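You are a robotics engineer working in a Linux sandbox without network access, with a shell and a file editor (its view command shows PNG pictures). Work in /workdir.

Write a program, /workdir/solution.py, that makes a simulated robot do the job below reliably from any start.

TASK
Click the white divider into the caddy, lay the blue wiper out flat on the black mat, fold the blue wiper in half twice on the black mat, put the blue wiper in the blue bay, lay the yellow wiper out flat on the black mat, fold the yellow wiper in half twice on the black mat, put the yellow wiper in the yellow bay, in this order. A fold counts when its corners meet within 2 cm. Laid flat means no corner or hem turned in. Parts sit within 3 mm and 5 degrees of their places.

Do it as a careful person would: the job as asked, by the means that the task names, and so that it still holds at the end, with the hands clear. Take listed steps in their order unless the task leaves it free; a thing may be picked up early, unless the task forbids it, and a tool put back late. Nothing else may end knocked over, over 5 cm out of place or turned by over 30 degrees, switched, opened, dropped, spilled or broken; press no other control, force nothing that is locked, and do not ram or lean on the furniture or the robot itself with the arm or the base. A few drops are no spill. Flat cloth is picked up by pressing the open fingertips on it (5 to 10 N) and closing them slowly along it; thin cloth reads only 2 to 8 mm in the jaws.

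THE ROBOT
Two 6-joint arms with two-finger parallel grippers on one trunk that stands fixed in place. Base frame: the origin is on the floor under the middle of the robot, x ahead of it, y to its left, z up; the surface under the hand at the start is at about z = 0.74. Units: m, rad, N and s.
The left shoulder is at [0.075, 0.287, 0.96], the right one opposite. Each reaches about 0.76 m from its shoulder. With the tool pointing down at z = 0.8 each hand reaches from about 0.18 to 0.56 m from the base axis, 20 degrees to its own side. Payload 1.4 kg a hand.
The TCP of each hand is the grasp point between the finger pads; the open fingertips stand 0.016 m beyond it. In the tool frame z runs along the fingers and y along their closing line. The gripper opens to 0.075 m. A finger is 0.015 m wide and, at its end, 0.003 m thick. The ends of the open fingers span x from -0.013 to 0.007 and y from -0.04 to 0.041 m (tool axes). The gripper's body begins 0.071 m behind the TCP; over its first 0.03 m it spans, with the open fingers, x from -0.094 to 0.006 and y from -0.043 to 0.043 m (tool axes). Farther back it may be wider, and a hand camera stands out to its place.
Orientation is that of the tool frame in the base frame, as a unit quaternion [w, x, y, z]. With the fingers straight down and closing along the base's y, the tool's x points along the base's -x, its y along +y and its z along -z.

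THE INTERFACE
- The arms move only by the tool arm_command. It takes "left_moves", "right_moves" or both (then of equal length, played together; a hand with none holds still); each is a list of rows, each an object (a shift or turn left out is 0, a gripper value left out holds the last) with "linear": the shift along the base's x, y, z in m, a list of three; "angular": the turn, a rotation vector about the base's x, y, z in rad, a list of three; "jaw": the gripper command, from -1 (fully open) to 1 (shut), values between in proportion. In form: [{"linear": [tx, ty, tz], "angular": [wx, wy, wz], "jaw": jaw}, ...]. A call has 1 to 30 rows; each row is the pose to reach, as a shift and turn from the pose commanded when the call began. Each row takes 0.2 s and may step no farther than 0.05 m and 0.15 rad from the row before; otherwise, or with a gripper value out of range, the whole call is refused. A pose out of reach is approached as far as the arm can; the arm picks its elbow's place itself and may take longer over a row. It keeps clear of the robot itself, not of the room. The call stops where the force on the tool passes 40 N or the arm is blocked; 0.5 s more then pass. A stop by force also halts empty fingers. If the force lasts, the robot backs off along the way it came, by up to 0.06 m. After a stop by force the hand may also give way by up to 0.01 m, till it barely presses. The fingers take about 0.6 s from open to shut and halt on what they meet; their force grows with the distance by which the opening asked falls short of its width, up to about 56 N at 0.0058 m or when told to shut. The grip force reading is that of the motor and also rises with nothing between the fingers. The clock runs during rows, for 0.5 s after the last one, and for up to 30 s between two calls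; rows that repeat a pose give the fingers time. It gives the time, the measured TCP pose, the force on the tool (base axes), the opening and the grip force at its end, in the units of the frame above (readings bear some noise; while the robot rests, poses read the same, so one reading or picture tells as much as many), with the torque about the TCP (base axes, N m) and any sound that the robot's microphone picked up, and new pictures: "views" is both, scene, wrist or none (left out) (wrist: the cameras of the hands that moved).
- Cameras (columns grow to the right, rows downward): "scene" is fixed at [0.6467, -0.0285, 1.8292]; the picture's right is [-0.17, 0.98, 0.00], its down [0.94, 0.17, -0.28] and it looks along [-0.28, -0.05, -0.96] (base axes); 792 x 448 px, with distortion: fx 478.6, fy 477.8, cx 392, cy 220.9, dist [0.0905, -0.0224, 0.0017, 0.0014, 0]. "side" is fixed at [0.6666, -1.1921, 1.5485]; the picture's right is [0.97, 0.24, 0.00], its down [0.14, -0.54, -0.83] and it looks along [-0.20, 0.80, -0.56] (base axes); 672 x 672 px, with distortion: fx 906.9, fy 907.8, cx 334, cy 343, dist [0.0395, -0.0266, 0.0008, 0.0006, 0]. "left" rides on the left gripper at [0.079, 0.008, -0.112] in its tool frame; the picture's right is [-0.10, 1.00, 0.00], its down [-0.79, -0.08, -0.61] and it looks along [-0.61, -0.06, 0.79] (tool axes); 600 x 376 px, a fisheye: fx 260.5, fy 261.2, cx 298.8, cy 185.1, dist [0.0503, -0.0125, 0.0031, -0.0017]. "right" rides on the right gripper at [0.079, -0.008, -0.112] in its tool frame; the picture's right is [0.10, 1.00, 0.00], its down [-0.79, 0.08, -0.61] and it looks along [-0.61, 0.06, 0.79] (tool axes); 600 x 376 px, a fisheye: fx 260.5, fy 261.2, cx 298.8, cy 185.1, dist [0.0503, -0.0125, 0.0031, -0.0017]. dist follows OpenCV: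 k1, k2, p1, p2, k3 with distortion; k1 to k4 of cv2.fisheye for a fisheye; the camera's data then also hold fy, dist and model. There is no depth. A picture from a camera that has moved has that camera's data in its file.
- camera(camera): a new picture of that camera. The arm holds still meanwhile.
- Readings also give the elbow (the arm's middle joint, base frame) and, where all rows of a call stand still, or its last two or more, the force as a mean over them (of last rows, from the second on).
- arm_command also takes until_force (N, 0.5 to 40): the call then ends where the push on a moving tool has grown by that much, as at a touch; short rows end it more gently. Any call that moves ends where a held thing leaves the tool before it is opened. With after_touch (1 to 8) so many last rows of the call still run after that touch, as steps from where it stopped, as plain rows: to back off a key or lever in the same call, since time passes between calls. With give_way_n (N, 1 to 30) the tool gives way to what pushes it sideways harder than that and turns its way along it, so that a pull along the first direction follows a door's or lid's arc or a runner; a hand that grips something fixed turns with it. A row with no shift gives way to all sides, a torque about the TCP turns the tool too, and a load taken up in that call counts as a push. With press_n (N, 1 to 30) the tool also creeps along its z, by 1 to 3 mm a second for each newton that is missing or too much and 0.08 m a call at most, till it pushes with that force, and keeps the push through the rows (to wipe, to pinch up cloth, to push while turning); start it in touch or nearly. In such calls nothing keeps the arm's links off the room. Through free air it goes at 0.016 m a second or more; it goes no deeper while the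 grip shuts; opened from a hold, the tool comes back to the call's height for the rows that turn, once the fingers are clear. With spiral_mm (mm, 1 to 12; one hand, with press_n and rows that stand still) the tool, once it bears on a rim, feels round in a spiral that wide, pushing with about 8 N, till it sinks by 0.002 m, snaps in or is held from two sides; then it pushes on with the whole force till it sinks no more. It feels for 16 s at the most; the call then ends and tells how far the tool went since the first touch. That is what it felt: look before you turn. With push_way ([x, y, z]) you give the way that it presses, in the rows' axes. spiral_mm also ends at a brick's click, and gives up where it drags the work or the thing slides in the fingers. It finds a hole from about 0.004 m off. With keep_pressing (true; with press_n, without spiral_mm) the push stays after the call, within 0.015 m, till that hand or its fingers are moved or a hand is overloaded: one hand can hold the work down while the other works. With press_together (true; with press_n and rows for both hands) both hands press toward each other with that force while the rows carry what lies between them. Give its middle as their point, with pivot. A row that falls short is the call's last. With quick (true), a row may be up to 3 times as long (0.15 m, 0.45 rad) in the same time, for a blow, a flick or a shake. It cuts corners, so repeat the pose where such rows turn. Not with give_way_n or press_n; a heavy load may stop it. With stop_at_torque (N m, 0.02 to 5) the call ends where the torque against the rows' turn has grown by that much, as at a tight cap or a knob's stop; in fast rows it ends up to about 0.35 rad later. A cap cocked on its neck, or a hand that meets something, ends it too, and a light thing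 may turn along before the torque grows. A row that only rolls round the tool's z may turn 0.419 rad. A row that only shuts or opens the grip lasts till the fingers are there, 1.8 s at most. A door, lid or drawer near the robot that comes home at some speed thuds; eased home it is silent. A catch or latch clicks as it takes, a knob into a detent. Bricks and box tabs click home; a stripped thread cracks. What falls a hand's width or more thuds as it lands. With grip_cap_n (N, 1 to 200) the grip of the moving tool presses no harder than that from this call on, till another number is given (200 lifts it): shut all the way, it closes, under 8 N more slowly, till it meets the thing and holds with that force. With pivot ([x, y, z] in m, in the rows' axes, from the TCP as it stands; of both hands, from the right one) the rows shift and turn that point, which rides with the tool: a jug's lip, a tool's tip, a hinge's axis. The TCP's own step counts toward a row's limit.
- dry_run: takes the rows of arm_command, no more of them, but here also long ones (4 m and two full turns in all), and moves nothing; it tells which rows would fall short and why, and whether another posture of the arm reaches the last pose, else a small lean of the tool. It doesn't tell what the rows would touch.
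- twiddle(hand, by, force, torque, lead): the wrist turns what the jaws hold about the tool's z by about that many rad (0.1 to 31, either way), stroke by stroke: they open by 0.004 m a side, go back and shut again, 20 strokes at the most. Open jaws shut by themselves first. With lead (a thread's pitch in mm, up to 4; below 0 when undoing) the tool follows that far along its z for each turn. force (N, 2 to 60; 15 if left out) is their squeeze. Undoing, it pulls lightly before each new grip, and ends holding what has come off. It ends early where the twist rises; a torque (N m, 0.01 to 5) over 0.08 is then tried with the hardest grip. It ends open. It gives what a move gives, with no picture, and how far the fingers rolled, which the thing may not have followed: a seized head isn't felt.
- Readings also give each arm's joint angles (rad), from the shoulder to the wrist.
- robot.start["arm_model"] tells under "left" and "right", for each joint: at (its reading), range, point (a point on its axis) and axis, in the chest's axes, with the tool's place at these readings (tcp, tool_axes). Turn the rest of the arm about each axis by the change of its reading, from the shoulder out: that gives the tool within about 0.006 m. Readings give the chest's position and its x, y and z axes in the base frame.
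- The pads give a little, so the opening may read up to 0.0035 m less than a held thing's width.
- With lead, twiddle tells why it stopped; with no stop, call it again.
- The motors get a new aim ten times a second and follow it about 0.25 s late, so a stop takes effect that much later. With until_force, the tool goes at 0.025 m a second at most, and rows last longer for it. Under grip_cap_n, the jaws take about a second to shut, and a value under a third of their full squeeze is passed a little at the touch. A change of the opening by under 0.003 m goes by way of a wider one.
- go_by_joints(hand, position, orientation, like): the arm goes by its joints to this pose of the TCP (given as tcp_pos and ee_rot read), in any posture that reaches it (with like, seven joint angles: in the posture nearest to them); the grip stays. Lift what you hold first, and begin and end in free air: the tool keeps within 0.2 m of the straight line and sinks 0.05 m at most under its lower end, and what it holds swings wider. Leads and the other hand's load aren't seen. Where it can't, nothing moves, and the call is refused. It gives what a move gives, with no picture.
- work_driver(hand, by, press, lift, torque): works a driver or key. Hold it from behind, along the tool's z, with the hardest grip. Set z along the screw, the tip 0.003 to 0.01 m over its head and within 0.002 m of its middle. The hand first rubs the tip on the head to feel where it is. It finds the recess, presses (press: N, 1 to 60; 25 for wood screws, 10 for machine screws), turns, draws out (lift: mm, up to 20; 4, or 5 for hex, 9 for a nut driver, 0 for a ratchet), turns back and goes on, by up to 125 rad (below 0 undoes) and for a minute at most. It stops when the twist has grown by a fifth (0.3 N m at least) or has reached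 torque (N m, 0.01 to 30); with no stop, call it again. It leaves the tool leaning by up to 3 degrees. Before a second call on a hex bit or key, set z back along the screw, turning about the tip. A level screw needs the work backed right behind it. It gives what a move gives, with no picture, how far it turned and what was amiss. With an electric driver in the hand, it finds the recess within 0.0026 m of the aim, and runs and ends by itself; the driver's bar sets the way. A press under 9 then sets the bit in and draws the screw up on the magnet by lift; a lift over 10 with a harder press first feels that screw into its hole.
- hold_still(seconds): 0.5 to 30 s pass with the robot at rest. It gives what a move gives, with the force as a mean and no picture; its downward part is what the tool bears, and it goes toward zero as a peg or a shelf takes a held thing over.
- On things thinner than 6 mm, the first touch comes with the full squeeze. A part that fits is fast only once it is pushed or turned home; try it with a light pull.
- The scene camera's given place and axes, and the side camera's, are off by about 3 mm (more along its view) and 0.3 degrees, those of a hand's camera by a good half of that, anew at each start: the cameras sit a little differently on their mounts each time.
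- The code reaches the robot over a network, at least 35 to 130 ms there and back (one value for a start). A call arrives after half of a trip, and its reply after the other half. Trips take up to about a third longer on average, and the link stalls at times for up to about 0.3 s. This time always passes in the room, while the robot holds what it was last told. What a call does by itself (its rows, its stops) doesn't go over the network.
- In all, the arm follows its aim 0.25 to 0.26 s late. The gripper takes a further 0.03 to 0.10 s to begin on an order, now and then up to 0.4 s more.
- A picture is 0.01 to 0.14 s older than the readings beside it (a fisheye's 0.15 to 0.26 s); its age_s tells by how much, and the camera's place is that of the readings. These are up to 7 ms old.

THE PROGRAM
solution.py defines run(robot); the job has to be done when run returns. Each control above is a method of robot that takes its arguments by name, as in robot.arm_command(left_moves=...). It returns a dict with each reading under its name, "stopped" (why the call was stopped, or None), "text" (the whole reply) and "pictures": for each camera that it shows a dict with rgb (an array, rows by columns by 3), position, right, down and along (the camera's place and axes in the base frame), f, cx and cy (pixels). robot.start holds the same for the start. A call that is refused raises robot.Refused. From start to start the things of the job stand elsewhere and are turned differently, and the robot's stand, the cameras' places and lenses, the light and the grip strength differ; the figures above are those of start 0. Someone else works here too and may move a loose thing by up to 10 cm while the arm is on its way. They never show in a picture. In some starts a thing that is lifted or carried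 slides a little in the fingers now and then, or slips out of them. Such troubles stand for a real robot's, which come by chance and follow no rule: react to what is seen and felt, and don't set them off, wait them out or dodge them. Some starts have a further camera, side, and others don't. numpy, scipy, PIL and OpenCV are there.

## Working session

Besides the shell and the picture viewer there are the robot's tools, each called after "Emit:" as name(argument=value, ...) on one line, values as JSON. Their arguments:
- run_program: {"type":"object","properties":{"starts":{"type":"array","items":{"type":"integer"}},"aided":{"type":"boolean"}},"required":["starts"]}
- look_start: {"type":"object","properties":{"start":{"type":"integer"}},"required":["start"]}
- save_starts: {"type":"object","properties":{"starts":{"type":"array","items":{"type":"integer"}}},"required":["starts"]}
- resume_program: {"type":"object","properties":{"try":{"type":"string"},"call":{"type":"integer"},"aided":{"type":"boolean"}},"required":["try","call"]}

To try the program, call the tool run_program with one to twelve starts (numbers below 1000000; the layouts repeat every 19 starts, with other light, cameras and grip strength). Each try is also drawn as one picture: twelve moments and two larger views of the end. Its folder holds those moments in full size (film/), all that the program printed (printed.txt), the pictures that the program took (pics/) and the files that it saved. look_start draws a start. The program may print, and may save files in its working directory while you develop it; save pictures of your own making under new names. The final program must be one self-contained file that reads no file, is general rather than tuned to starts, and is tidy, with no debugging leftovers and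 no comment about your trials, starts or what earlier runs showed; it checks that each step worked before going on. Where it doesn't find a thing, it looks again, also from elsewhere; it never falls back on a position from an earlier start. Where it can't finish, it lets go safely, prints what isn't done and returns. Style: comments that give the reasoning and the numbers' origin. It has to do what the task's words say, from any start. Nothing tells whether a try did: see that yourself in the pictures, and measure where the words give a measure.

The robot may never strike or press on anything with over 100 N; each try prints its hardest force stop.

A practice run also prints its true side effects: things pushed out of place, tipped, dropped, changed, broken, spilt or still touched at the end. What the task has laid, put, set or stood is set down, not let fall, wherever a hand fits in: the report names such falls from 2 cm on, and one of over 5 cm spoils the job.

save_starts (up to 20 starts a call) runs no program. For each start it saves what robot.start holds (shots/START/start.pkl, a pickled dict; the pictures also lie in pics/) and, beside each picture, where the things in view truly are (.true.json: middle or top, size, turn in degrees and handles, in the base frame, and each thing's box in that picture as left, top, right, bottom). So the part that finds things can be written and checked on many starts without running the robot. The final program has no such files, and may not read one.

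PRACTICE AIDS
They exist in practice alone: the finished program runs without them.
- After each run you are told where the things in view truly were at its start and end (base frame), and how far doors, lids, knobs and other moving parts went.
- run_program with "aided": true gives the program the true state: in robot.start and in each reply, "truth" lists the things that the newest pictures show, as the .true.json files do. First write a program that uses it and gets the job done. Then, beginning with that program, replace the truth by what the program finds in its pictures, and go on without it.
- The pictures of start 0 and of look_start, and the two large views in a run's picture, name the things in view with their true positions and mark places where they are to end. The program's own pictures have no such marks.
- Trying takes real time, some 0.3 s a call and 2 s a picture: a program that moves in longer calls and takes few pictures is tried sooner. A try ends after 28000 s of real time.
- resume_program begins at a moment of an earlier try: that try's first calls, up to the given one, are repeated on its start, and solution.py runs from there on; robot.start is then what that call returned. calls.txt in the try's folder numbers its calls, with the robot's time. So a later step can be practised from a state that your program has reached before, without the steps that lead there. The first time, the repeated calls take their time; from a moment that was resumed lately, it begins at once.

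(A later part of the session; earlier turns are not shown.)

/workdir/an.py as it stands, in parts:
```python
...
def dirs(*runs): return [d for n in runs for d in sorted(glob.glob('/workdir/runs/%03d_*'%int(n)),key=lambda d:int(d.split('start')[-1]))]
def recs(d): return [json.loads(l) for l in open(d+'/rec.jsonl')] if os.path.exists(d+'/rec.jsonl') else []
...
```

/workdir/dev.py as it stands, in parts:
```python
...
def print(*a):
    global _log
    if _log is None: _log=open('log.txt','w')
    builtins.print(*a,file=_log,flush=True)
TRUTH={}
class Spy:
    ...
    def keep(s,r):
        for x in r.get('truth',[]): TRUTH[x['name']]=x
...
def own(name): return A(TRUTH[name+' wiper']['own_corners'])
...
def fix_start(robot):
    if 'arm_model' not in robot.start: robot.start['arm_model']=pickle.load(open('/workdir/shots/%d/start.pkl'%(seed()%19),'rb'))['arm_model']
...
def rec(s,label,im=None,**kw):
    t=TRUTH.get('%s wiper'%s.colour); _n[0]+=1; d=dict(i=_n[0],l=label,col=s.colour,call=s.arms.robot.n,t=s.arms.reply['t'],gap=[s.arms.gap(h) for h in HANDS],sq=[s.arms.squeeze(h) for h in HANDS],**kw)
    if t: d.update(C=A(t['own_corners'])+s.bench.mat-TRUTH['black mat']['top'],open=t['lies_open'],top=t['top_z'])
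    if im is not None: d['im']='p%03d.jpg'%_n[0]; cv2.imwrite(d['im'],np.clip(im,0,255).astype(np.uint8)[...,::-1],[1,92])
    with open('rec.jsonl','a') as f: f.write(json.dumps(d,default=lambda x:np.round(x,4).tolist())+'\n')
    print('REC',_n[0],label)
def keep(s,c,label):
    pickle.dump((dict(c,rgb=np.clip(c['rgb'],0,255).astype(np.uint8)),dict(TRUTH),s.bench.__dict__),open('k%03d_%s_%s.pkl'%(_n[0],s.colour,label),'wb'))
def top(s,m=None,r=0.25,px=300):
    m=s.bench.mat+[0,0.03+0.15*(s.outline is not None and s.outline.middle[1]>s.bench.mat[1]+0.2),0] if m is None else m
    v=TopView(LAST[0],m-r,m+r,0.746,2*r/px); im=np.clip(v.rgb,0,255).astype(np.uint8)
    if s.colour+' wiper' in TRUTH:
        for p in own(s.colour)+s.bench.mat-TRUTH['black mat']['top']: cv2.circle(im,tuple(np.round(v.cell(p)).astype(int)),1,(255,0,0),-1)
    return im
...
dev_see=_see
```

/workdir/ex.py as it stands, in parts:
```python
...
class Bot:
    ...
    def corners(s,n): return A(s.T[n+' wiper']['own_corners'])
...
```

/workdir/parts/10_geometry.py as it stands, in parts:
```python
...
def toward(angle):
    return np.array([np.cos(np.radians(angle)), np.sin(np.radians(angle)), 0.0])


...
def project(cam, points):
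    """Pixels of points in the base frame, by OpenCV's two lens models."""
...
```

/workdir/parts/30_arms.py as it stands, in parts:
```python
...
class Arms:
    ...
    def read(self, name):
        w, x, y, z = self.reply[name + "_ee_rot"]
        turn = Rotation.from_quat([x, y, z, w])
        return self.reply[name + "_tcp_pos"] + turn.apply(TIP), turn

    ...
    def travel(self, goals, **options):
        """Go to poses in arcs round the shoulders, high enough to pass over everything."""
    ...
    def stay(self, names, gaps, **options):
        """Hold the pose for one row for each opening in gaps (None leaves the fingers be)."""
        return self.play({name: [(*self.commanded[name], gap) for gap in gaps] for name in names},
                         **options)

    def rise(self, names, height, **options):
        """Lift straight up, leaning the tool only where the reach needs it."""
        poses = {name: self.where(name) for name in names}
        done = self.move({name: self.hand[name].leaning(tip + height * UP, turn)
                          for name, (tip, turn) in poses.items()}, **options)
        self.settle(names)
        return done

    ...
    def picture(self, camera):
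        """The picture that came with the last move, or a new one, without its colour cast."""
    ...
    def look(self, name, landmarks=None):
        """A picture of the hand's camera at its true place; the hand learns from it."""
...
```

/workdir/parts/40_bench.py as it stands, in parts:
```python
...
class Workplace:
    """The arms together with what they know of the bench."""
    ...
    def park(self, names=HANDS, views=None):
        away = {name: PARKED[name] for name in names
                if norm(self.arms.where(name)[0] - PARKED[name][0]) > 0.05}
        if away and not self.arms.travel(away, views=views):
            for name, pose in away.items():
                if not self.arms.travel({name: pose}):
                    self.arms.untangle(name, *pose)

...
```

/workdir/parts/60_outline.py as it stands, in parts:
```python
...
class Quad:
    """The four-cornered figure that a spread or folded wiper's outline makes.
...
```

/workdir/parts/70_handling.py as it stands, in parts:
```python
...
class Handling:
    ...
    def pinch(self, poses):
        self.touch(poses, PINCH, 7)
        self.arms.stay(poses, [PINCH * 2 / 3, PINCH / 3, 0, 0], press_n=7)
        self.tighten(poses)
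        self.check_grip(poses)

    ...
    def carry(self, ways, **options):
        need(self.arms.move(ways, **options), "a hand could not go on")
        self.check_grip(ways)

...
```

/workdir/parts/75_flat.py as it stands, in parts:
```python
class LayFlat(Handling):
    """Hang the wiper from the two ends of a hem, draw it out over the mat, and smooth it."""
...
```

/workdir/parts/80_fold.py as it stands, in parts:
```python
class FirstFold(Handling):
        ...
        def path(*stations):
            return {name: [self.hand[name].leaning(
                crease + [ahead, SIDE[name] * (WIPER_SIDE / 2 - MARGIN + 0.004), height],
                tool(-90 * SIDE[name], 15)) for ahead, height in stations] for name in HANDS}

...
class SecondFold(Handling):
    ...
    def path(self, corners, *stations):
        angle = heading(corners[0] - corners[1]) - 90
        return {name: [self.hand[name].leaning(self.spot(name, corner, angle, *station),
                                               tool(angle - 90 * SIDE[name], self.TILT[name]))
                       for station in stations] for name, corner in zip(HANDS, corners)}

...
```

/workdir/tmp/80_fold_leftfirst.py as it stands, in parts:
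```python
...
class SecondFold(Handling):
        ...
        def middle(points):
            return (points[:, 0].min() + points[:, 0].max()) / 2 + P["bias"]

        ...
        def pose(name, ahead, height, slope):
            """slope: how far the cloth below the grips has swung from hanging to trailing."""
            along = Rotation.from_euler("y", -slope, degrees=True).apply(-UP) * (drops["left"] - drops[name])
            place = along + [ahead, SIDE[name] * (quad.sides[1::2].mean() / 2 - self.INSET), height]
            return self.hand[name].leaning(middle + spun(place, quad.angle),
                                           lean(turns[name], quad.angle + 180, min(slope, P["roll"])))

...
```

```bash
cd /workdir; cat parts/80_fold.py parts/85_stow.py; cat an.py; cat res
```

```text
class FirstFold(Handling):
    """Lift the flat wiper by the middles of its side hems: its halves then hang equally long."""

    def run(self):
        quad = Quad(self.see())
        DEBUG("flat", self, quad)
        middles = {"left": quad.corners[2:].mean(0), "right": quad.corners[:2].mean(0)}
        across = heading(middles["left"] - middles["right"])
        self.pinch({name: self.hand[name].pose(
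            self.surface(middles[name] - SIDE[name] * MARGIN * toward(across)),
            across - 90 - 90 * SIDE[name], 15) for name in HANDS})
        drop = WIPER_SIDE / 2 - 0.01
        crease = self.on_mat(SecondFold.PLACE - [0.02, 0, 0], WIPER_SIDE / 2, WIPER_SIDE)
        crease[0] -= WIPER_SIDE / 4 - 0.01

        def path(*stations):
            return {name: [self.hand[name].leaning(
                crease + [ahead, SIDE[name] * (WIPER_SIDE / 2 - MARGIN + 0.004), height],
                tool(-90 * SIDE[name], 15)) for ahead, height in stations] for name in HANDS}

        self.arms.rise(HANDS, 0.06, speed=0.08)
        self.carry(path((drop + 0.07, drop + 0.02)), speed=0.08, rest=4)
        DEBUG("hung1", self)
        self.carry(path((drop + 0.035, drop - 0.015), (drop - 0.03, drop - 0.04), (0.01, 0.014),
                        (0, 0.007)), speed=0.07)
        self.let_go(HANDS, 0.035)
        self.check()

    def check(self):
        """Corners that miss each other by 2 cm lengthen the strip by that, or widen it by half."""
        quad = Quad(self.see())
        print("TEST fold1", round(self.outline.share, 3), (quad.sides * 1e3).round(), (quad.bluntness * 1e3).round(), round(quad.waviness * 1e3))
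        DEBUG("fold1", self, quad)
        across = 2 * (quad.sides[::2].max() - WIPER_SIDE / 2 + PLY)
        need(np.hypot(max(across, 0), quad.sides[1] - WIPER_SIDE) < 0.02 and self.outline.share > 0.45,
             "the corners of the first fold do not meet")


class SecondFold(Handling):
    """Hang the strip from one end, lay its lower half down, and come back with the upper half.

    So the held end stays the same side up, and the hands can see the corners that they aim for.
    """

    PLIES = 2
    PLACE, ANGLE = np.array([0.44, -0.03, MAT_Z]), 0  # here both hands reach all of it
    WIDE = 0.072
    # The grippers' bodies stick out toward each other: their tilts must add up to 50 degrees.
    TILT = {"left": 38, "right": 15}
    INSET = {"left": MARGIN, "right": 0.024}

    def run(self):
        quad = self.line_up()
        self.take(quad)
        self.lay(quad)
        self.check()

    def line_up(self):
        """Turn the strip clockwise to lie ahead, with its open side on the right."""
        wish = np.maximum(self.PLACE, self.bench.mat - [1, 0.04, 1])  # room beside the caddy
        place = self.on_mat(wish, WIPER_SIDE, WIPER_SIDE / 2)
        for _ in range(4):
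            quad = Quad(self.see())
            angle = quad.angle + 90 * (quad.sides[1] > quad.sides[0])
            DEBUG("strip", self, quad)
            if abs(angle - self.ANGLE) < 7 and np.all(abs(quad.middle - place) < (0.015, 0.02, 1)):
                return quad
            spots = quad.middle + spun([[0.07, 0.04, 0], [-0.09, -0.04, 0]], angle)
            self.turn(quad.middle, place, spots, self.ANGLE - angle)
        raise Trouble("the strip cannot be turned")

    def spot(self, name, corner, angle, ahead, height):
        return at(corner, MAT_Z) + spun([ahead, -SIDE[name] * self.INSET[name], height], angle)

    def path(self, corners, *stations):
        angle = heading(corners[0] - corners[1]) - 90
        return {name: [self.hand[name].leaning(self.spot(name, corner, angle, *station),
                                               tool(angle - 90 * SIDE[name], self.TILT[name]))
                       for station in stations] for name, corner in zip(HANDS, corners)}

    def take(self, quad):
        self.scoop({name: Scoop(self.spot(name, corner, quad.angle, P["bite"], PLY), quad.angle + 180,
                                quad.angle - 90 * SIDE[name], self.TILT[name], P["bite"])
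                    for name, corner in zip(HANDS, quad.corners[[3, 0]])}, force=P["F"])
        DEBUG("held", self, quad)

    def lying_corner(self, name, guess):
        """The lying end's corner on a hand's side, as that hand's camera shows it."""
        cam = self.arms.look(name)
        view = TopView(cam, guess - 0.07, guess + (0.04, 0.07, 0), MAT_Z + PLY, 0.001)
        points = view.points[morph(cloth_mask(view, self.colour), cv2.MORPH_OPEN, 1)]
        need(len(points) > 100, "the lying end is not in view")
        corner = points[np.argmax(points @ [-1, SIDE[name], 0])]
        print("TEST free", name, ((corner - guess) * 1e3).round())
        DEBUG("free", self, cam, name, corner)
        return corner

    def lay(self, quad):
        arms, half, drop = self.arms, WIPER_SIDE / 2, WIPER_SIDE - P["bite"]
        ends = rectangle(self.on_mat(at((0.42, quad.middle[1]), MAT_Z), half + 0.1, half),
                         half, quad.sides[3], 0)[[3, 0]]
        arms.rise(HANDS, 0.02, speed=0.06)
        above = quad.middle[0] - ends[0][0]
        self.carry(self.path(ends, (above - 0.03, 0.13), (above - 0.03, drop + 0.03), (-0.1, drop + 0.025)),
                   speed=0.08, rest=5)
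        DEBUG("hung", self)
        self.carry(self.path(ends, (-0.08, drop - 0.005), (-0.02, drop - 0.04), (0.04, drop - 0.06), (half + 0.015, drop - half + 0.015),
                             (half - 0.02, drop - half + 0.005)), speed=0.07, views="wrist")
        arms.settle(HANDS)
        ends = [self.lying_corner(name, end) for name, end in zip(HANDS, ends)]
        ends[0] = ends[1] + unit(ends[0] - ends[1]) * quad.sides[3]
        ahead = P["bite"] - P["over"]
        self.carry(self.path(ends, (ahead + 0.03, 0.065), (ahead + 0.006, 0.035), (ahead, P["low"])),
                   speed=0.06, rest=2)
        DEBUG("down", self)
        arms.play({name: [(tip - [gap / 2, 0, 0], turn, gap) for gap in (0.015, 0.03, 0.045, 0.06, 0.07, 0.07)]
                   for name, (tip, turn) in arms.commanded.items()})
        DEBUG("open", self)
        arms.rise(HANDS, HOVER)

    def check(self):
        quad = Quad(self.see())
        DEBUG("fold2", self, quad)
        need(quad.sides.max() < P["most"] and self.outline.share > 0.2, "the corners of the second fold do not meet")


P = dict(F=12, bite=0.056, over=0.008, low=0.012, most=0.158, tries=5)




class ShakeOut(Handling):
    """Undo a poor fold: hung from a corner of its top ply, the wiper falls open."""

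    def run(self):
        hand, drop = self.hand["right"], WIPER_SIDE * 2 ** 0.5 - 0.05
        quad = Quad(self.see())
        # After either fold, the far right corner is one of the cloth's own.
        spot = quad.corners[1] + 0.05 * unit(quad.middle - quad.corners[1])
        self.pinch({"right": hand.pose(self.surface(spot) + PLY * UP, hand.bearing(spot), 10)})
        middle = self.on_mat(LayFlat.PLACE, WIPER_SIDE, WIPER_SIDE)

        def path(*stations):
            places = [middle + [0, aside, height] for aside, height in stations]
            return {"right": [hand.pose(place, hand.bearing(place), 10) for place in places]}

        self.arms.rise(["right"], 0.06)
        self.carry(path((0.05, 0.2), (0.12, drop + 0.02)), rest=5)
        DEBUG("shaken", self)
        self.carry(path((0.1, drop - 0.08), (-0.12, 0.04), (-0.15, LayFlat.RELEASE)), speed=0.1)
        self.let_go(["right"])


class Stow(Handling):
    """Tow the folded wiper by its second crease over the caddy's wall: so it cannot fall open."""

    PLIES = 4
    HOLD = 0.0  # this opening holds the crease with about 5 N and does not shift its plies

    def __init__(self, work, colour):
        super().__init__(work, colour)
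        self.crease = 180  # the heading in which the second crease lies from the wiper's middle
        self.bay = self.way = None

    def run(self):
        bench = self.bench
        bench.empty_bays.remove(self.colour)
        for _ in range(10):
            cam = self.work.overview()
            bench.find_caddy(cam)
            self.bay, self.way = bench.bay(self.colour), wrap(bench.caddy_angle, 180) - 90
            self.outline, overhang = Outline.find(cam, bench, self.colour), self.overhang(cam)
            DEBUG("stow", self, cam, overhang)
            if not overhang and not self.outline:
                return
            try:
                if overhang:
                    self.free(overhang)
                elif self.line_up(Quad(self.outline)):
                    self.tow(Quad(self.outline))
            except Trouble as trouble:
                print(f"Putting the {self.colour} wiper away: {trouble}; trying again.")
                self.let_go(["right"], 0.04)
        raise Trouble("it is not inside its bay")

    def overhang(self, cam):
        """How far the cloth reaches back over the wall that it is towed across; 0 if it is off it."""
        view = TopView(cam, self.bay - 0.25, self.bay + 0.25, CADDY_RIM_Z, 0.002)
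        points = view.points[morph(cloth_mask(view, self.colour), cv2.MORPH_OPEN, 2)]
        back = (self.bay - points) @ toward(self.way) - CADDY_SIZE[1] / 2
        return back.max() if np.sum((back > 0.004) & (back < 0.01)) > 5 else 0

    def free(self, overhang):
        """Slide cloth that lies across the wall off it, to the side on which most of it lies."""
        wall, inside = -CADDY_SIZE[1] / 2, WIPER_SIDE / 2 - overhang
        stroke = (wall + inside - 0.04, 0.05) if inside > 0.06 else (wall - overhang + 0.02, -0.26)
        self.outline = None
        self.slide({"right": self.bay + np.outer(stroke, toward(self.way))})

    def line_up(self, quad):
        """Whether it lies before its bay with the crease ahead. If not, it is slid there."""
        self.crease += wrap(quad.angle - self.crease, 90)
        turn, place = wrap(self.way - self.crease), self.bay - 0.3 * toward(self.way)
        place[0] = min(place[0], 0.52)  # farther out, the hand can no longer turn it
        print("TEST stage", round(turn), quad.middle - place)
        if abs(turn) < 25 and norm(quad.middle - place) < 0.035:
            return True
        # The cloth follows four fifths of the hand's turn. It is turned first, near the robot,
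        # since a hand that reaches far must lean straight outward.
        pivot = np.minimum(mix(quad.middle, place, 0.5), [0.45, 1, 1])
        twist = np.clip(turn / 0.8, -100, 100)
        self.slide({"right": [*np.linspace(quad.middle, pivot, 6), place]},
                   np.array([*np.linspace(-0.8, 0.2, 6), 0.2]) * twist, gap=0.07)
        self.crease += 0.8 * twist
        return False

    def tow(self, quad):
        hand, way = self.hand["right"], toward(self.way)
        edge = quad.corners[np.argsort(quad.corners @ toward(self.crease))[2:]].mean(0)
        pin = self.surface(edge - 0.031 * toward(self.crease))
        # Lifted by the time it gets to the wall, the crease goes on nearly to the far wall.
        stations = [at(self.bay + ahead * way, CADDY_FLOOR_Z + height) for ahead, height in
                    ((-0.12, 0.068), (0.03, 0.068), (0.045, 0.036), (0.058, 0.015))]
        stations[1] -= 0.06 * way
        stations[2] -= 0.015 * way
        poses = [(pin, wrap(self.crease + 90)), *((place, self.way + 90) for place in stations)]
        tilt = max(need(hand.least_tilt(*pose), "the bay is out of reach") for pose in poses)
        print("TEST tow tilt", tilt)
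        self.scoop({"right": Scoop(pin - 3 * PLY * UP, self.crease, poses[0][1], tilt, 0.031)}, self.HOLD)
        poses = [(place, tool(yaw, tilt)) for place, yaw in poses]
        self.carry({"right": poses[1]}, speed=0.06, views="wrist")
        self.arms.look("right")
        DEBUG("wall", self)
        self.carry({"right": poses[2:]}, speed=0.06)
        DEBUG("in", self)
        self.let_go(["right"], 0.04)


def fold_neatly(work, colour):
    for _ in range(P.get("tries", 5)):
        LayFlat(work, colour).run()
        try:
            FirstFold(work, colour).run()
            return SecondFold(work, colour).run()
        except Trouble as trouble:
            print(f"Folding the {colour} wiper: {trouble}; starting over.")
        shake = ShakeOut(work, colour)
        for _ in range(3):
            shake.put_down()
            try:
                shake.run()
                break
            except Trouble as trouble:
                print(f"Unfolding the {colour} wiper: {trouble}.")
    raise Trouble("its corners do not meet")


def run(robot):
    steps = [("click the divider in", lambda: DividerStep(work).run())]
    for colour in BAYS:
        steps += [(f"lay out and fold the {colour} wiper", lambda c=colour: fold_neatly(work, c)),
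                  (f"put the {colour} wiper in its bay", lambda c=colour: Stow(work, c).run())]
    work = None
    try:
        work = Workplace(robot)
        while steps:
            steps[0][1]()
            print("Done:", steps.pop(0)[0])
    except (Trouble, robot.Refused) as trouble:
        print(f"Giving up: {trouble}. Not done: {'; '.join(name for name, _ in steps)}.")
        if work:
            Handling(work, None).put_down()
            work.park()
import json,glob,sys,numpy as np,re,cv2,os
from numpy.linalg import norm
A=np.array
def dirs(*runs): return [d for n in runs for d in sorted(glob.glob('/workdir/runs/%03d_*'%int(n)),key=lambda d:int(d.split('start')[-1]))]
def recs(d): return [json.loads(l) for l in open(d+'/rec.jsonl')] if os.path.exists(d+'/rec.jsonl') else []
def spread(C): return max(norm(A(p)-q) for p in C for q in C)*1e3
def frame(a): a=np.radians(a); return A([[np.cos(a),-np.sin(a),0],[np.sin(a),np.cos(a),0],[0,0,1]])*1e3
def I(x): return ' '.join('%3d'%v for v in np.round(np.ravel(x)))
def attempts(d):
    """one dict per fold attempt; corner order LF, UF, UN, LN"""
    out=[]
    for r in recs(d):
        if r['l']=='flat':
            C=A(r['C']); c=C-C.mean(0); nr,fr,fl,nl=np.argsort(np.arctan2(c[:,1],c[:,0])); out.append(dict(O=[nr,fr,fl,nl],o=[nr,fr,fl,nl],col=r['col'],s=d.split('start')[-1],d=d,all=[])); out[-1]['O']=[nl,fl,fr,nr]
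        if out and out[-1]['col']==r['col']: out[-1][r['l']]=r; out[-1]['all'].append(r)
    return out
def sheet(items,h=200,W=1950):
    rows=[[]]; w=0
    for it in items:
        if it is None:
            if rows[-1]: rows.append([]); w=0
            continue
        f,l=it; im=cv2.imread(f) if isinstance(f,str) else f; im=cv2.resize(im,(im.shape[1]*h//im.shape[0],h),interpolation=cv2.INTER_AREA); cv2.putText(im,l,(2,12),0,0.42,(0,0,0),3); cv2.putText(im,l,(2,12),0,0.42,(255,255,255),1)
        if w+im.shape[1]>W: rows.append([]); w=0
        rows[-1].append(im); w+=im.shape[1]
    rows=[np.hstack(r) for r in rows if r]; W=max(r.shape[1] for r in rows); cv2.imwrite('/workdir/tmp/a.png',np.vstack([np.pad(r,((0,0),(0,W-r.shape[1]),(0,0))) for r in rows]))
def table(*runs):
    print('start  shear | d far,near e far,near | G ruck,held | end UF UN LN (lat) spread top | sides | stowed')
    for d in dirs(*runs):
        for a in attempts(d):
            C=A(a['flat']['C'])[a['o']]; v=C[2]+C[3]-C[0]-C[1]; v/=norm(v); o='%4s%s@%-3d'%(a['s'],a['col'][0],a['flat']['call'])+I(A([C[2]-C[3],C[1]-C[0]])@v*1e3)
            s=a.get('strip') or a.get('fold1')
            if s:
                B=frame(s['angle']+90*(s['sides'][1]>s['sides'][0])); g=lambda l:A(a[l]['C'])[a['O']]@B; S=A(s['C'])[a['O']]@B; o+=' |'+I(A([S[1]-S[0],S[2]-S[3]]).T[:2])
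                G=lambda S:(S[0]-S[1]+S[2]-S[3])[0]
                if 'held' in a: o+=' |'+I([G(g(l)) for l in('ruck','held') if l in a])
                if 'fold2' in a: S=g('fold2'); S=S-S[0]; o+=' |'+I(S[1:,0])+' ('+I(S[1:,1])+') =%3.0f %2.0f |'%(spread(S/1e3),a['fold2']['top']*1e3-743)+I(A(a['fold2']['sides'])*1e3)
                if 'stow' in a: o+=' |'+I([spread(r['C']) for r in a['all'] if r['l']=='stow'][1:])
            print(o)
def notes(*runs):
    for d in dirs(*runs):
        t=open(d+'/log.txt').read() if os.path.exists(d+'/log.txt') else open(d+'/printed.txt').read(); R=recs(d)
        ev=[re.sub(r' the |; (trying again|starting over)\.| wiper( flat| away)?|Not done.*',' ',l).strip() for l in t.split('\n') if re.match(r'(Laying|Folding|Unfolding|Putting|Divider|Giving|\w*Error)',l)]
        print(d.split('start')[-1],'done',t.count('Done:'),'sees',[sum(r['l']=='see' and r['col']==c for r in R) for c in('blue','yellow')],re.sub(' +',' ','; '.join('%s%s'%(e,' x%d'%ev.count(e) if ev.count(e)>1 else '') for e in dict.fromkeys(ev)))[:260])
def show(run,start,pat='.',h=160,col=''):
    it=[]
    for s in str(start).split(','):
        for d in [d for d in dirs(run) if s=='all' or d.endswith('start'+s.rstrip('by'))]:
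            it+=[(d+'/'+r['im'],'%s %s#%d'%(d.split('start')[-1],r['l'],r['call'])) for r in recs(d) if 'im' in r and re.match(pat,r['l']) and (s[-1] not in 'by' or r['col'][0]==s[-1])]+[None]*(s!='all')
    sheet(it,int(h))
def runs(rs,pat='.',h=200):
    it=[]
    for d in dirs(*rs.split(',')): it+=[(d+'/'+r['im'],'%s %s#%d'%(d.split('/')[-1].replace('start',''),r['l'],r['call'])) for r in recs(d) if 'im' in r and re.match(pat,r['l'])]+[None]
    sheet(it,int(h))
if __name__=='__main__':
    os.system('date +%T'); [globals()[f](*sys.argv[2:]) for f in sys.argv[1].split('+')]
#!/bin/bash
for n in "$@"; do for d in /workdir/runs/$(printf %03d $n)_*; do echo $(basename $d); grep -A3 'Traceback' $d/log.txt | tail -1;  grep '^RES\|^   tip\|Trouble\|Error' $d/log.txt; done; done; date +%T
```

```bash
cd /workdir; python3 an.py notes 164; python3 an.py show 164 101b,104b,107b,108b,111b see 160; for s in 101 104; do grep -h '^TEST \(quad\|hang\|smooth\|tow\|swivel\)\|^Laying' runs/164_start$s/log.txt | sed 's/TEST //; s/Laying the blue wiper flat//' | tr '\n' ';' | tr -s ' '; echo; done
```

```text
00:12:56
100 done 5 sees [6, 16] Folding yellow : corners of first fold do not meet
101 done 1 sees [12, 0] Laying blue : it is not in fingers x4; Giving up: it does not lie flat.
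102 done 5 sees [4, 5] 
103 done 5 sees [5, 5] Laying yellow : it is not in fingers
104 done 1 sees [12, 0] Giving up: it does not lie flat.
105 done 5 sees [6, 3] Laying blue : it is not in fingers
106 done 5 sees [5, 4] 
107 done 1 sees [12, 0] Laying blue : it has been moved; Laying blue : it is not in fingers x3; Giving up: it does not lie flat.
108 done 1 sees [12, 0] Laying blue : it is not in fingers x2; Laying blue : it has been moved x2; Giving up: it does not lie flat.
109 done 5 sees [4, 3] 
110 done 5 sees [6, 3] Laying blue : it is not in fingers x3; Putting blue : it has been moved
111 done 1 sees [12, 0] Giving up: it does not lie flat.
00:12:56
quad 0.316 [142. 74. 205. 272.] [49. 75. 15. 66.] 76 23;tow left -66 10 [ 0.495 -0.1 ] 39;: it is not in the fingers; trying again.;quad 0.31 [186. 237. 147. 194.] [18. 49. 37. 13.] 63 -5;tow left -57 10 [ 0.495 -0.1 ] 28;: it is not in the fingers; trying again.;quad 0.319 [182. 135. 118. 182.] [ 68. 50. 51. 115.] 61 -51;tow left -50 10 [ 0.495 -0.1 ] 27;: it is not in the fingers; trying again.;quad 0.305 [ 53. 174. 199. 294.] [15. 63. 18. 18.] 48 15;tow left -39 10 [ 0.495 -0.1 ] 17;: it is not in the fingers; trying again.;quad 0.289 [ 21. 191. 190. 264.] [17. 32. 18. 13.] 236 13;tow left -31 10 [ 0.495 -0.1 ] 5;quad 0.386 [176. 289. 154. 319.] [ 19. 117. 18. 14.] 80 39;hang [(-90, 10), (90, 10)];quad 0.447 [218. 303. 221. 305.] [15. 79. 40. 13.] 71 2;hang [(-90, 10), (0, 18)];quad 0.773 [283. 254. 267. 159.] [ 18. 17. 16. 125.] 57 6;hang [(0, 10), (90, 10)];quad 0.978 [280. 287. 261. 264.] [18. 16. 12. 19.] 11 7;smooth [3, 1];quad 0.995 [283. 286. 265. 283.] [22. 17. 13. 24.] 11 6;smooth [2, 0];quad 0.994 [285. 285. 263. 281.] [18. 15. 11. 21.] 11 6;hang [(-90, 10), (90, 10)];quad 1.005 [277. 287. 274. 288.] [17.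 15. 15. 22.] 8 0;smooth [2, 0];
quad 0.302 [166. 29. 157. 164.] [136. 46. 37. 36.] 167 -5;tow left -64 10 [ 0.465 -0.175] 37;quad 0.41 [221. 209. 191. 125.] [20. 39. 20. 21.] 142 7;hang [(-90, 10), (90, 10)];quad 0.992 [266. 291. 281. 280.] [18. 20. 24. 19.] 12 0;smooth [2, 0];quad 0.996 [269. 290. 284. 283.] [17. 22. 24. 17.] 11 0;hang [(-90, 10), (90, 10)];quad 1.013 [282. 292. 282. 279.] [26. 18. 24. 17.] 5 0;hang [(-90, 24), (45, 14)];quad 1.012 [278. 286. 274. 283.] [19. 30. 18. 19.] 11 2;swivel 88;quad 0.941 [283. 239. 288. 277.] [15. 18. 26. 19.] 8 -12;hang [(-90, 10), (90, 10)];quad 1.01 [270. 280. 289. 285.] [16. 20. 20. 30.] 8 -2;hang [(-45, 22), (90, 30)];quad 0.998 [264. 285. 289. 287.] [17. 26. 22. 22.] 5 4;hang [(-90, 10), (90, 10)];quad 1.011 [270. 284. 285. 285.] [15. 22. 20. 26.] 6 1;hang [(-90, 36), (90, 28)];quad 1.009 [271. 283. 274. 289.] [17. 30. 18. 26.] 10 2;swivel 88;quad 0.852 [289. 346. 44. 278.] [26. 19. 53. 26.] 114 2;hang [(-90, 10), (90, 10)];
```

View /workdir/tmp/a.png

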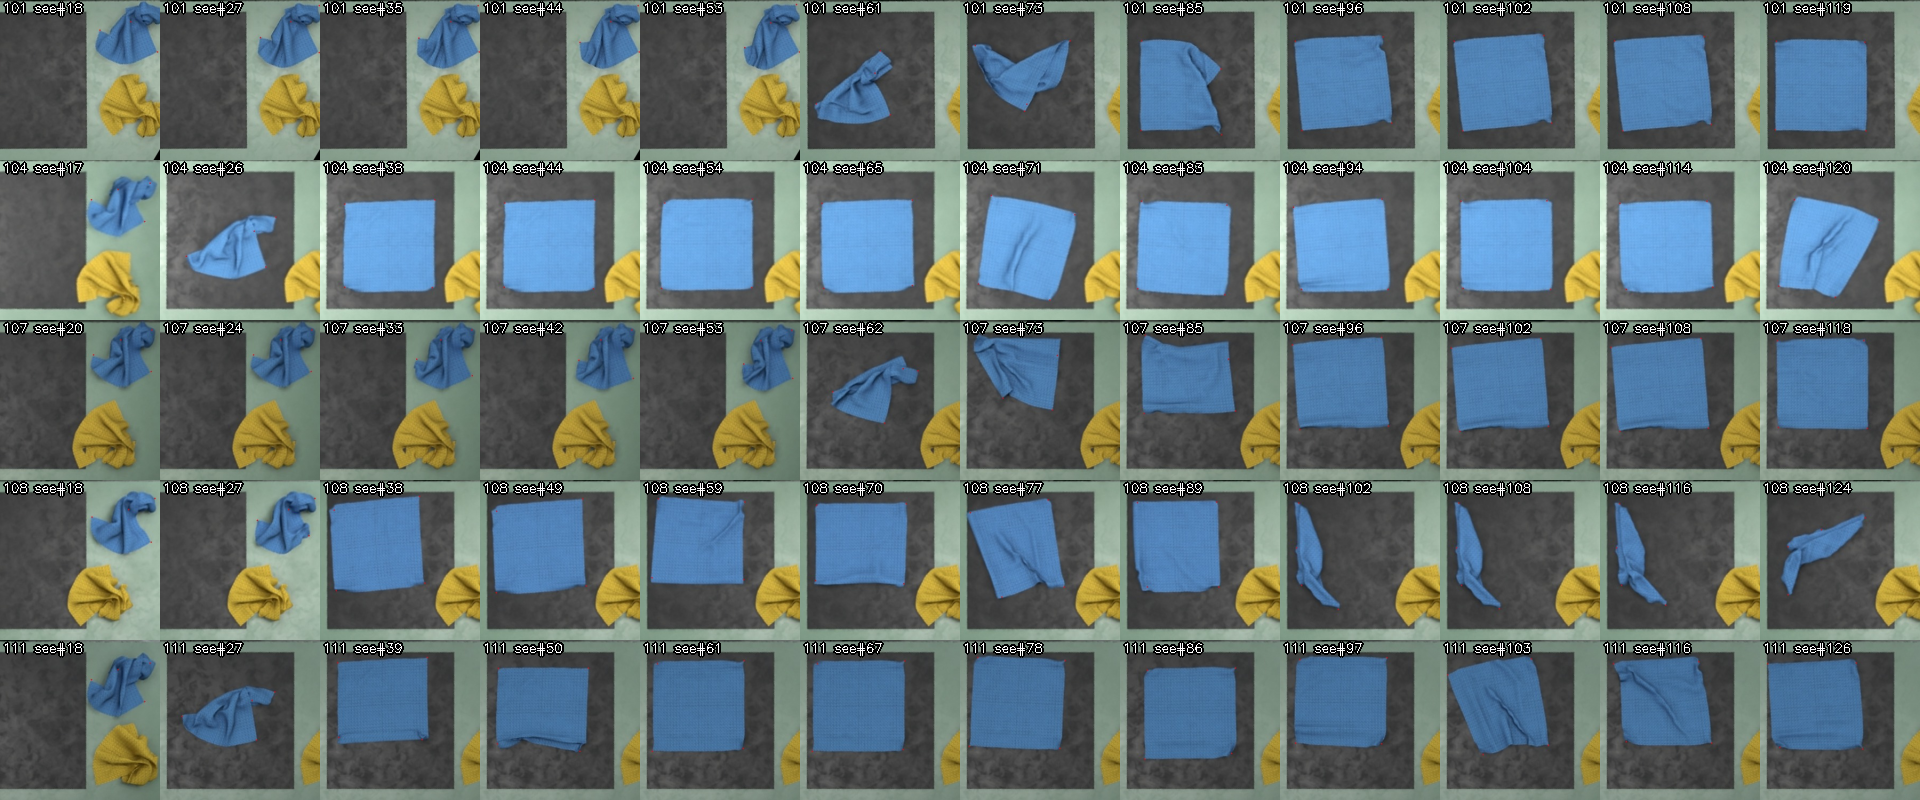

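```bash
cd /workdir; cat > exp2.py <<'E'
from dev import *
def close(s,k,l,h=None,yaw=None,d=0.05):
    h=h or ('left' if k[1]>s.outline.middle[1] else 'right'); a=s.arms
    yaw=-80*SIDE[h] if yaw is None else yaw
    a.travel({h:s.hand[h].pose(at(k+toward(yaw)*d,MAT_Z+0.03),yaw,25)},gap=OPEN,views='wrist'); c=a.look(h); x,y=np.clip(project(c,k+toward(yaw)*0.012),80,[520,296]).astype(int)
    rec(s,l,cv2.resize(c['rgb'][y-80:y+80,x-80:x+80]*1.3,None,fx=2,fy=2,interpolation=cv2.INTER_CUBIC)); keep(s,c,l); return c
def qp(s,l):
    q=Quad(dev_see(s)); C=own(s.colour); C=C[[norm(C-c,axis=1).argmin() for c in q.corners]]
    print('RES',l,'sides',(q.sides*1e3).round(),'blunt',(q.bluntness*1e3).round(),'true sides',(norm(np.roll(C,-1,0)-C,axis=1)*1e3).round(),'diag',round((norm(C[0]-C[2])-norm(C[1]-C[3]))*1e3),'z',(C[:,2]*1e3-743).round(),'open',TRUTH[s.colour+' wiper']['lies_open'],'top',round(TRUTH[s.colour+' wiper']['top_z']*1e3-743)); return q
E
cat > solution.py <<'E'
import sys; sys.path.insert(0,'/workdir')
from exp2 import *
@guard
def run(robot):
    fix_start(robot); s=LayFlat(Workplace(robot),'blue'); q=qp(s,'a'); rec(s,'top',top(s,q.middle,0.18,400))
    for i in (0,1): close(s,q.corners[i],'c%d'%i)
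    s.work.park()
    for i in (2,3): close(s,q.corners[i],'c%d'%i)
E
sed -n 36,40p runs/164_start104/calls.txt | cut -c1-150; grep -n '^#3[5-9] ' runs/164_start104/log.txt | cut -c1-200
```

```text
36 111.5 s arm_command
37 112.5 s arm_command
38 118.8 s arm_command
39 124.7 s arm_command
40 126.8 s arm_command
64:#35 ly/spread/hang/carry/glide t110(+5.9) | l [0.5501, 0.08, 0.7827] F[-1.4, 0.9, 0.6] gap 1.5 g53 | r [0.5544, -0.1758, 0.7726] F[0.5, -0.4, 0.2] gap 2.1 g53
65:#36 ly/spread/hang/let_go/stay t112(+1.6) | l [0.5513, 0.0801, 0.7834] F[-1.1, 0.24, 0.04] gap 50.0 g0 | r [0.556, -0.1755, 0.7723] F[-1.17, 0.11, 0.34] gap 50.2 g0
66:#37 ead/hang/let_go/rise/glide t112(+1.0) | l [0.5454, 0.0796, 0.8254] F[-4.4, 2.4, -0.3] gap 50.0 g0 | r [0.5532, -0.1687, 0.8138] F[6.2, 1.4, 0.5] gap 50.2 g0
67:#38 overview/park/travel/glide t119(+6.3) | l [0.1061, 0.572, 0.9462] F[-0.21, 0.06, -0.33] gap 50.0 g0 | r [0.1185, -0.549, 0.9452] F[0.17, -0.95, -0.15] gap 50.2 g0
71:#39 h/slide/touch/travel/glide t125(+5.9) | l [0.5459, 0.0802, 0.8332] F[-0.55, 0.66, -0.33] gap 9.6 g0 | r [0.3203, -0.1655, 0.8261] F[-1.51, -1.22, 0.65] gap 9.9 g0
```

Emit:
resume_program(try="164_start104", call=38, aided=true)

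```text
start 104: the program ran to its end; ended at 151 s after 7 calls; force stops 0; side effects: none; picture: runs/196_start104/film.png
truly, at the start (base frame, m): white divider middle [0.377, -0.279, 0.771], turned -4.0 degrees; blue wiper middle [0.295, 0.271, 0.76], its own corners [[0.241, 0.359, 0.741], [0.261, 0.258, 0.741], [0.294, 0.175, 0.741], [0.361, 0.342, 0.743]], 31% lying open; black mat top [0.42, -0.04, 0.743], turned -90.0 degrees; blue bay top [0.306, -0.41, 0.744], turned -90.0 degrees; yellow wiper middle [0.573, 0.25, 0.757], its own corners [[0.564, 0.323, 0.741], [0.629, 0.239, 0.741], [0.614, 0.137, 0.744], [0.459, 0.299, 0.741]], 35% lying open; yellow bay top [0.494, -0.41, 0.744], turned -90.0 degrees; wiper caddy middle [0.4, -0.41, 0.758], turned -90.0 degrees
truly, at the end (base frame, m): white divider middle [0.4, -0.41, 0.775], turned -90.0 degrees; blue wiper middle [0.439, -0.045, 0.745], its own corners [[0.294, 0.098, 0.744], [0.306, -0.183, 0.744], [0.566, -0.184, 0.746], [0.568, 0.09, 0.744]], 96% lying open; black mat top [0.42, -0.04, 0.743], turned -90.0 degrees; blue bay top [0.306, -0.41, 0.744], turned -90.0 degrees; yellow wiper middle [0.573, 0.25, 0.757], its own corners [[0.564, 0.323, 0.741], [0.629, 0.239, 0.741], [0.614, 0.137, 0.744], [0.459, 0.299, 0.741]], 35% lying open; yellow bay top [0.494, -0.41, 0.744], turned -90.0 degrees; wiper caddy middle [0.4, -0.41, 0.758], turned -90.0 degrees
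```

Emit:
resume_program(try="164_start111", call=86, aided=true)

```text
start 111: the program ran to its end; ended at 301 s after 7 calls; force stops 0; side effects: none; picture: runs/197_start111/film.png
truly, at the start (base frame, m): white divider middle [0.431, -0.219, 0.771], turned 173.0 degrees; blue wiper middle [0.395, 0.321, 0.76], its own corners [[0.341, 0.409, 0.741], [0.361, 0.308, 0.741], [0.394, 0.225, 0.741], [0.461, 0.392, 0.743]], 31% lying open; black mat top [0.52, 0.01, 0.743], turned -90.0 degrees; blue bay top [0.406, -0.36, 0.744], turned -90.0 degrees; yellow wiper middle [0.65, 0.353, 0.756], its own corners [[0.616, 0.405, 0.741], [0.701, 0.343, 0.741], [0.724, 0.242, 0.741], [0.527, 0.358, 0.741]], 36% lying open; yellow bay top [0.594, -0.36, 0.744], turned -90.0 degrees; wiper caddy middle [0.5, -0.36, 0.758], turned -90.0 degrees
truly, at the end (base frame, m): white divider middle [0.5, -0.36, 0.775], turned 90.0 degrees; blue wiper middle [0.498, 0.008, 0.745], its own corners [[0.356, 0.15, 0.75], [0.364, -0.125, 0.746], [0.642, -0.134, 0.744], [0.623, 0.139, 0.744]], 99% lying open; black mat top [0.52, 0.01, 0.743], turned -90.0 degrees; blue bay top [0.406, -0.36, 0.744], turned -90.0 degrees; yellow wiper middle [0.65, 0.353, 0.756], its own corners [[0.616, 0.405, 0.741], [0.701, 0.343, 0.741], [0.724, 0.242, 0.741], [0.527, 0.358, 0.741]], 36% lying open; yellow bay top [0.594, -0.36, 0.744], turned -90.0 degrees
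```

```bash
cd /workdir; ./res 196 197; python3 an.py runs 196,197 . 320
```

```text
196_start104
RES a sides [266. 291. 283. 281.] blunt [17. 22. 26. 18.] true sides [260. 274. 274. 281.] diag -13 z [1. 3. 1. 1.] open 0.96 top 16
197_start111
RES a sides [280. 277. 269. 283.] blunt [26. 12. 34. 10.] true sides [278. 274. 267. 275.] diag -33 z [3. 1. 1. 7.] open 0.99 top 14
00:20:04
00:20:04
```

View /workdir/tmp/a.png

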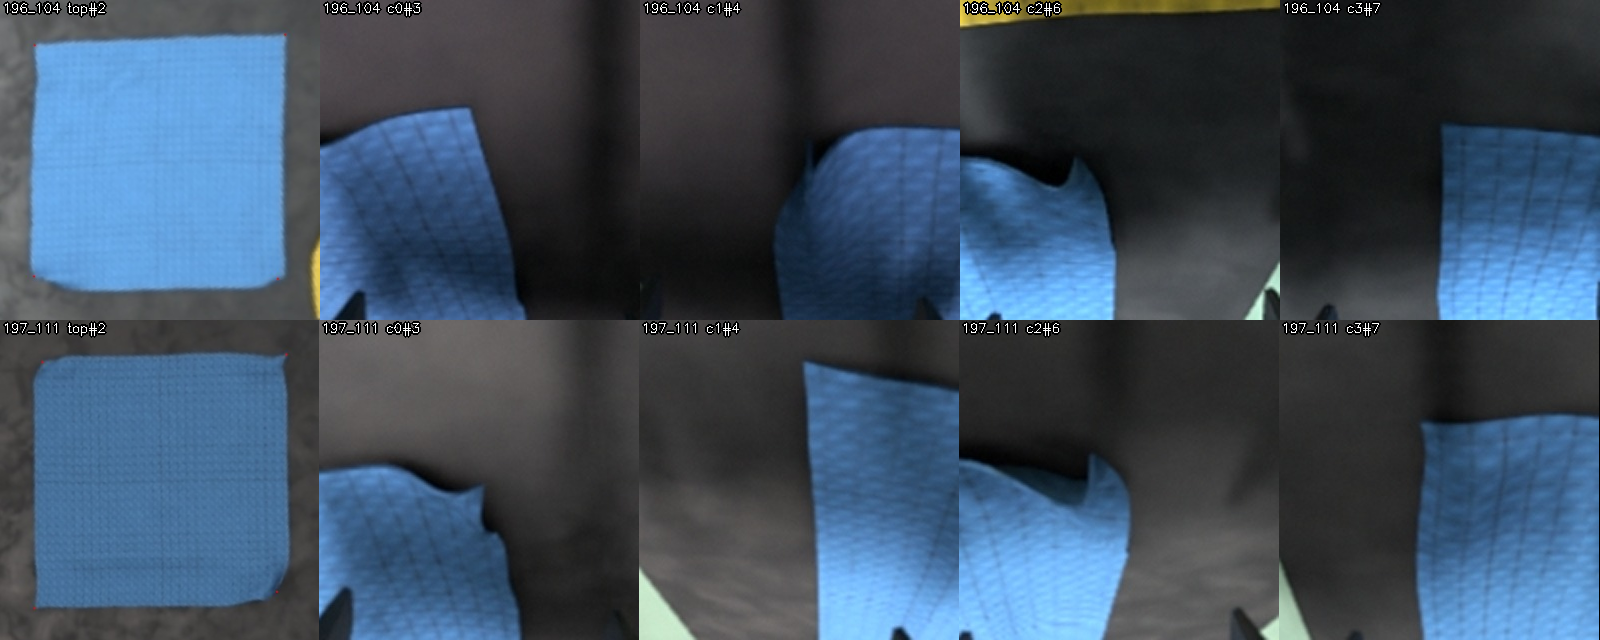

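```bash
cd /workdir; cat > hs.py <<'E'
from an import *
for d in dirs(*sys.argv[1:]):
    R={r['i']:r for r in recs(d)}; L=open(d+'/log.txt').read().split('\n'); cur=None; out=[]
    for l in L:
        if l.startswith('TEST hang'): cur=dict(g=eval(l[10:]))
        elif cur is not None and 'hang/carry' in l: cur['gap']=re.findall(r'gap ([\d.]+) g(\d+)',l); cur['x']=float(re.search(r'l \[([\d.]+)',l)[1])
        elif l.startswith('Laying'): cur=None
        elif cur and l.startswith('REC') and l.endswith('see'):
            r=R[int(l.split()[1])]
            if r['share']>0.93:
                ix=(2,1) if cur['x']>0.43 else (3,0)
                out.append(r['col'][0]+('F' if ix[0]==2 else 'N')+' '+' '.join('%d/%s:%d'%(abs(g[0]),p[0],r['blunt'][i]*1e3) for g,p,i in zip(cur['g'],cur['gap'],ix))); sq=cur['gap'][0][1]
            cur=None
    print(d[-3:],'g'+sq,' | '.join(out))
E
python3 hs.py 164
```

```text
100 g50 bF 90/2.1:17 90/1.8:19 | bN 90/1.8:14 90/2.2:19 | yF 90/2.0:15 90/2.0:17 | yF 90/2.0:15 90/1.5:17 | yF 90/1.6:17 90/1.8:25 | yN 90/2.1:19 90/2.2:18
101 g56 bN 0/2.0:19 90/1.8:18 | bN 90/1.4:21 90/2.0:17
102 g23 bF 90/1.6:14 90/2.2:17 | yN 90/1.9:15 0/2.0:17 | yF 45/2.2:19 90/1.6:17
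103 g59 bF 90/2.0:13 90/1.7:12 | yN 90/1.8:15 90/1.2:14
104 g53 bF 90/1.5:23 90/2.1:20 | bN 90/1.4:17 90/1.7:26 | bF 90/2.1:18 45/2.4:30 | bN 90/1.6:29 90/1.9:16 | bF 45/1.9:22 90/6.7:26 | bN 90/1.8:26 90/2.0:15 | bF 90/2.2:17 90/1.8:30
105 g57 bF 90/2.0:15 90/2.0:14 | bF 45/2.1:26 90/2.2:13 | bN 90/2.2:16 90/2.4:17 | yN 90/2.0:14 0/1.8:14
106 g56 bF 90/1.5:12 90/1.8:17 | bN 90/2.0:12 90/2.8:17 | yN 90/2.2:17 0/2.0:15
107 g47 bF 90/2.0:15 90/2.2:16 | bN 90/2.1:16 90/2.3:14
108 g59 bF 90/2.0:15 90/2.1:15 | bF 90/2.1:15 90/2.5:17
109 g53 bF 90/2.3:19 90/1.7:13 | yN 90/1.9:10 90/7.1:11
110 g52 bF 90/1.8:14 90/2.2:23 | yN 90/2.5:14 90/1.8:21
111 g60 bN 90/1.9:10 90/1.7:21 | bN 90/1.9:10 90/2.6:27 | bF 45/2.3:36 45/1.7:17 | bF 90/2.0:8 90/2.5:34
```

```bash
cd /workdir; cat > solution.py <<'E'
import sys; sys.path.insert(0,'/workdir')
from exp2 import *
@guard
def run(robot):
    fix_start(robot); s=LayFlat(Workplace(robot),'blue'); q=qp(s,'a'); a=s.arms
    # lift the two tucked corners by pinches 75 mm behind them and look at the free hems
    K=dict(left=q.corners[2],right=q.corners[1])
    def pose(h,dx,z): return s.hand[h].pose(at(K[h]+[dx,-SIDE[h]*0.02,0],MAT_Z+z),-90*SIDE[h],30)
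    def pics(l):
        for h in HANDS: rec(s,l+h[0],a.picture(h)['rgb'][70:290,160:440]*1.3)
    s.pinch({h:pose(h,-0.055,0.001) for h in HANDS}); pics('pinched')
    s.carry({h:pose(h,-0.055,0.07) for h in HANDS},rest=4); pics('up')
    s.carry({h:[pose(h,-0.055,0.035),pose(h,-0.085,0.008),pose(h,-0.105,0.003)] for h in HANDS},speed=0.04,rest=2); pics('down')
    a.stay(HANDS,[None]*3,press_n=5); a.stay(HANDS,[0.01,0.02,0.03,0.045,0.06,0.06],press_n=5); pics('open')
    a.rise(HANDS,0.05); q=qp(s,'b'); rec(s,'top',top(s,q.middle,0.18,400))
    close(s,q.corners[1],'c1'); close(s,q.corners[2],'c2')
E
```

```text
(no output)
```

Emit:
resume_program(try="164_start104", call=38, aided=true)

```text
start 104: the program ran to its end; ended at 174 s after 23 calls; force stops 0; side effects: none; picture: runs/198_start104/film.png
truly, at the start (base frame, m): white divider middle [0.377, -0.279, 0.771], turned -4.0 degrees; blue wiper middle [0.295, 0.271, 0.76], its own corners [[0.241, 0.359, 0.741], [0.261, 0.258, 0.741], [0.294, 0.175, 0.741], [0.361, 0.342, 0.743]], 31% lying open; black mat top [0.42, -0.04, 0.743], turned -90.0 degrees; blue bay top [0.306, -0.41, 0.744], turned -90.0 degrees; yellow wiper middle [0.573, 0.25, 0.757], its own corners [[0.564, 0.323, 0.741], [0.629, 0.239, 0.741], [0.614, 0.137, 0.744], [0.459, 0.299, 0.741]], 35% lying open; yellow bay top [0.494, -0.41, 0.744], turned -90.0 degrees; wiper caddy middle [0.4, -0.41, 0.758], turned -90.0 degrees
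truly, at the end (base frame, m): white divider middle [0.4, -0.41, 0.775], turned -90.0 degrees; blue wiper middle [0.437, -0.048, 0.748], its own corners [[0.316, 0.099, 0.744], [0.325, -0.182, 0.744], [0.498, -0.19, 0.744], [0.523, 0.087, 0.744]], 72% lying open; black mat top [0.42, -0.04, 0.743], turned -90.0 degrees; blue bay top [0.306, -0.41, 0.744], turned -90.0 degrees; yellow wiper middle [0.573, 0.25, 0.757], its own corners [[0.564, 0.323, 0.741], [0.629, 0.239, 0.741], [0.614, 0.137, 0.744], [0.459, 0.299, 0.741]], 35% lying open; yellow bay top [0.494, -0.41, 0.744], turned -90.0 degrees; wiper caddy middle [0.4, -0.41, 0.758], turned -90.0 degrees
```

```bash
cd /workdir; ./res 198; python3 an.py runs 198 . 260
```

```text
198_start104
RES a sides [266. 291. 283. 281.] blunt [16. 20. 24. 17.] true sides [260. 274. 274. 281.] diag -13 z [1. 3. 1. 1.] open 0.96 top 16
RES b sides [191. 296. 218. 278.] blunt [18. 17. 18. 17.] true sides [173. 278. 207. 281.] diag -8 z [1. 1. 1. 1.] open 0.72 top 29
00:22:41
00:22:41
```

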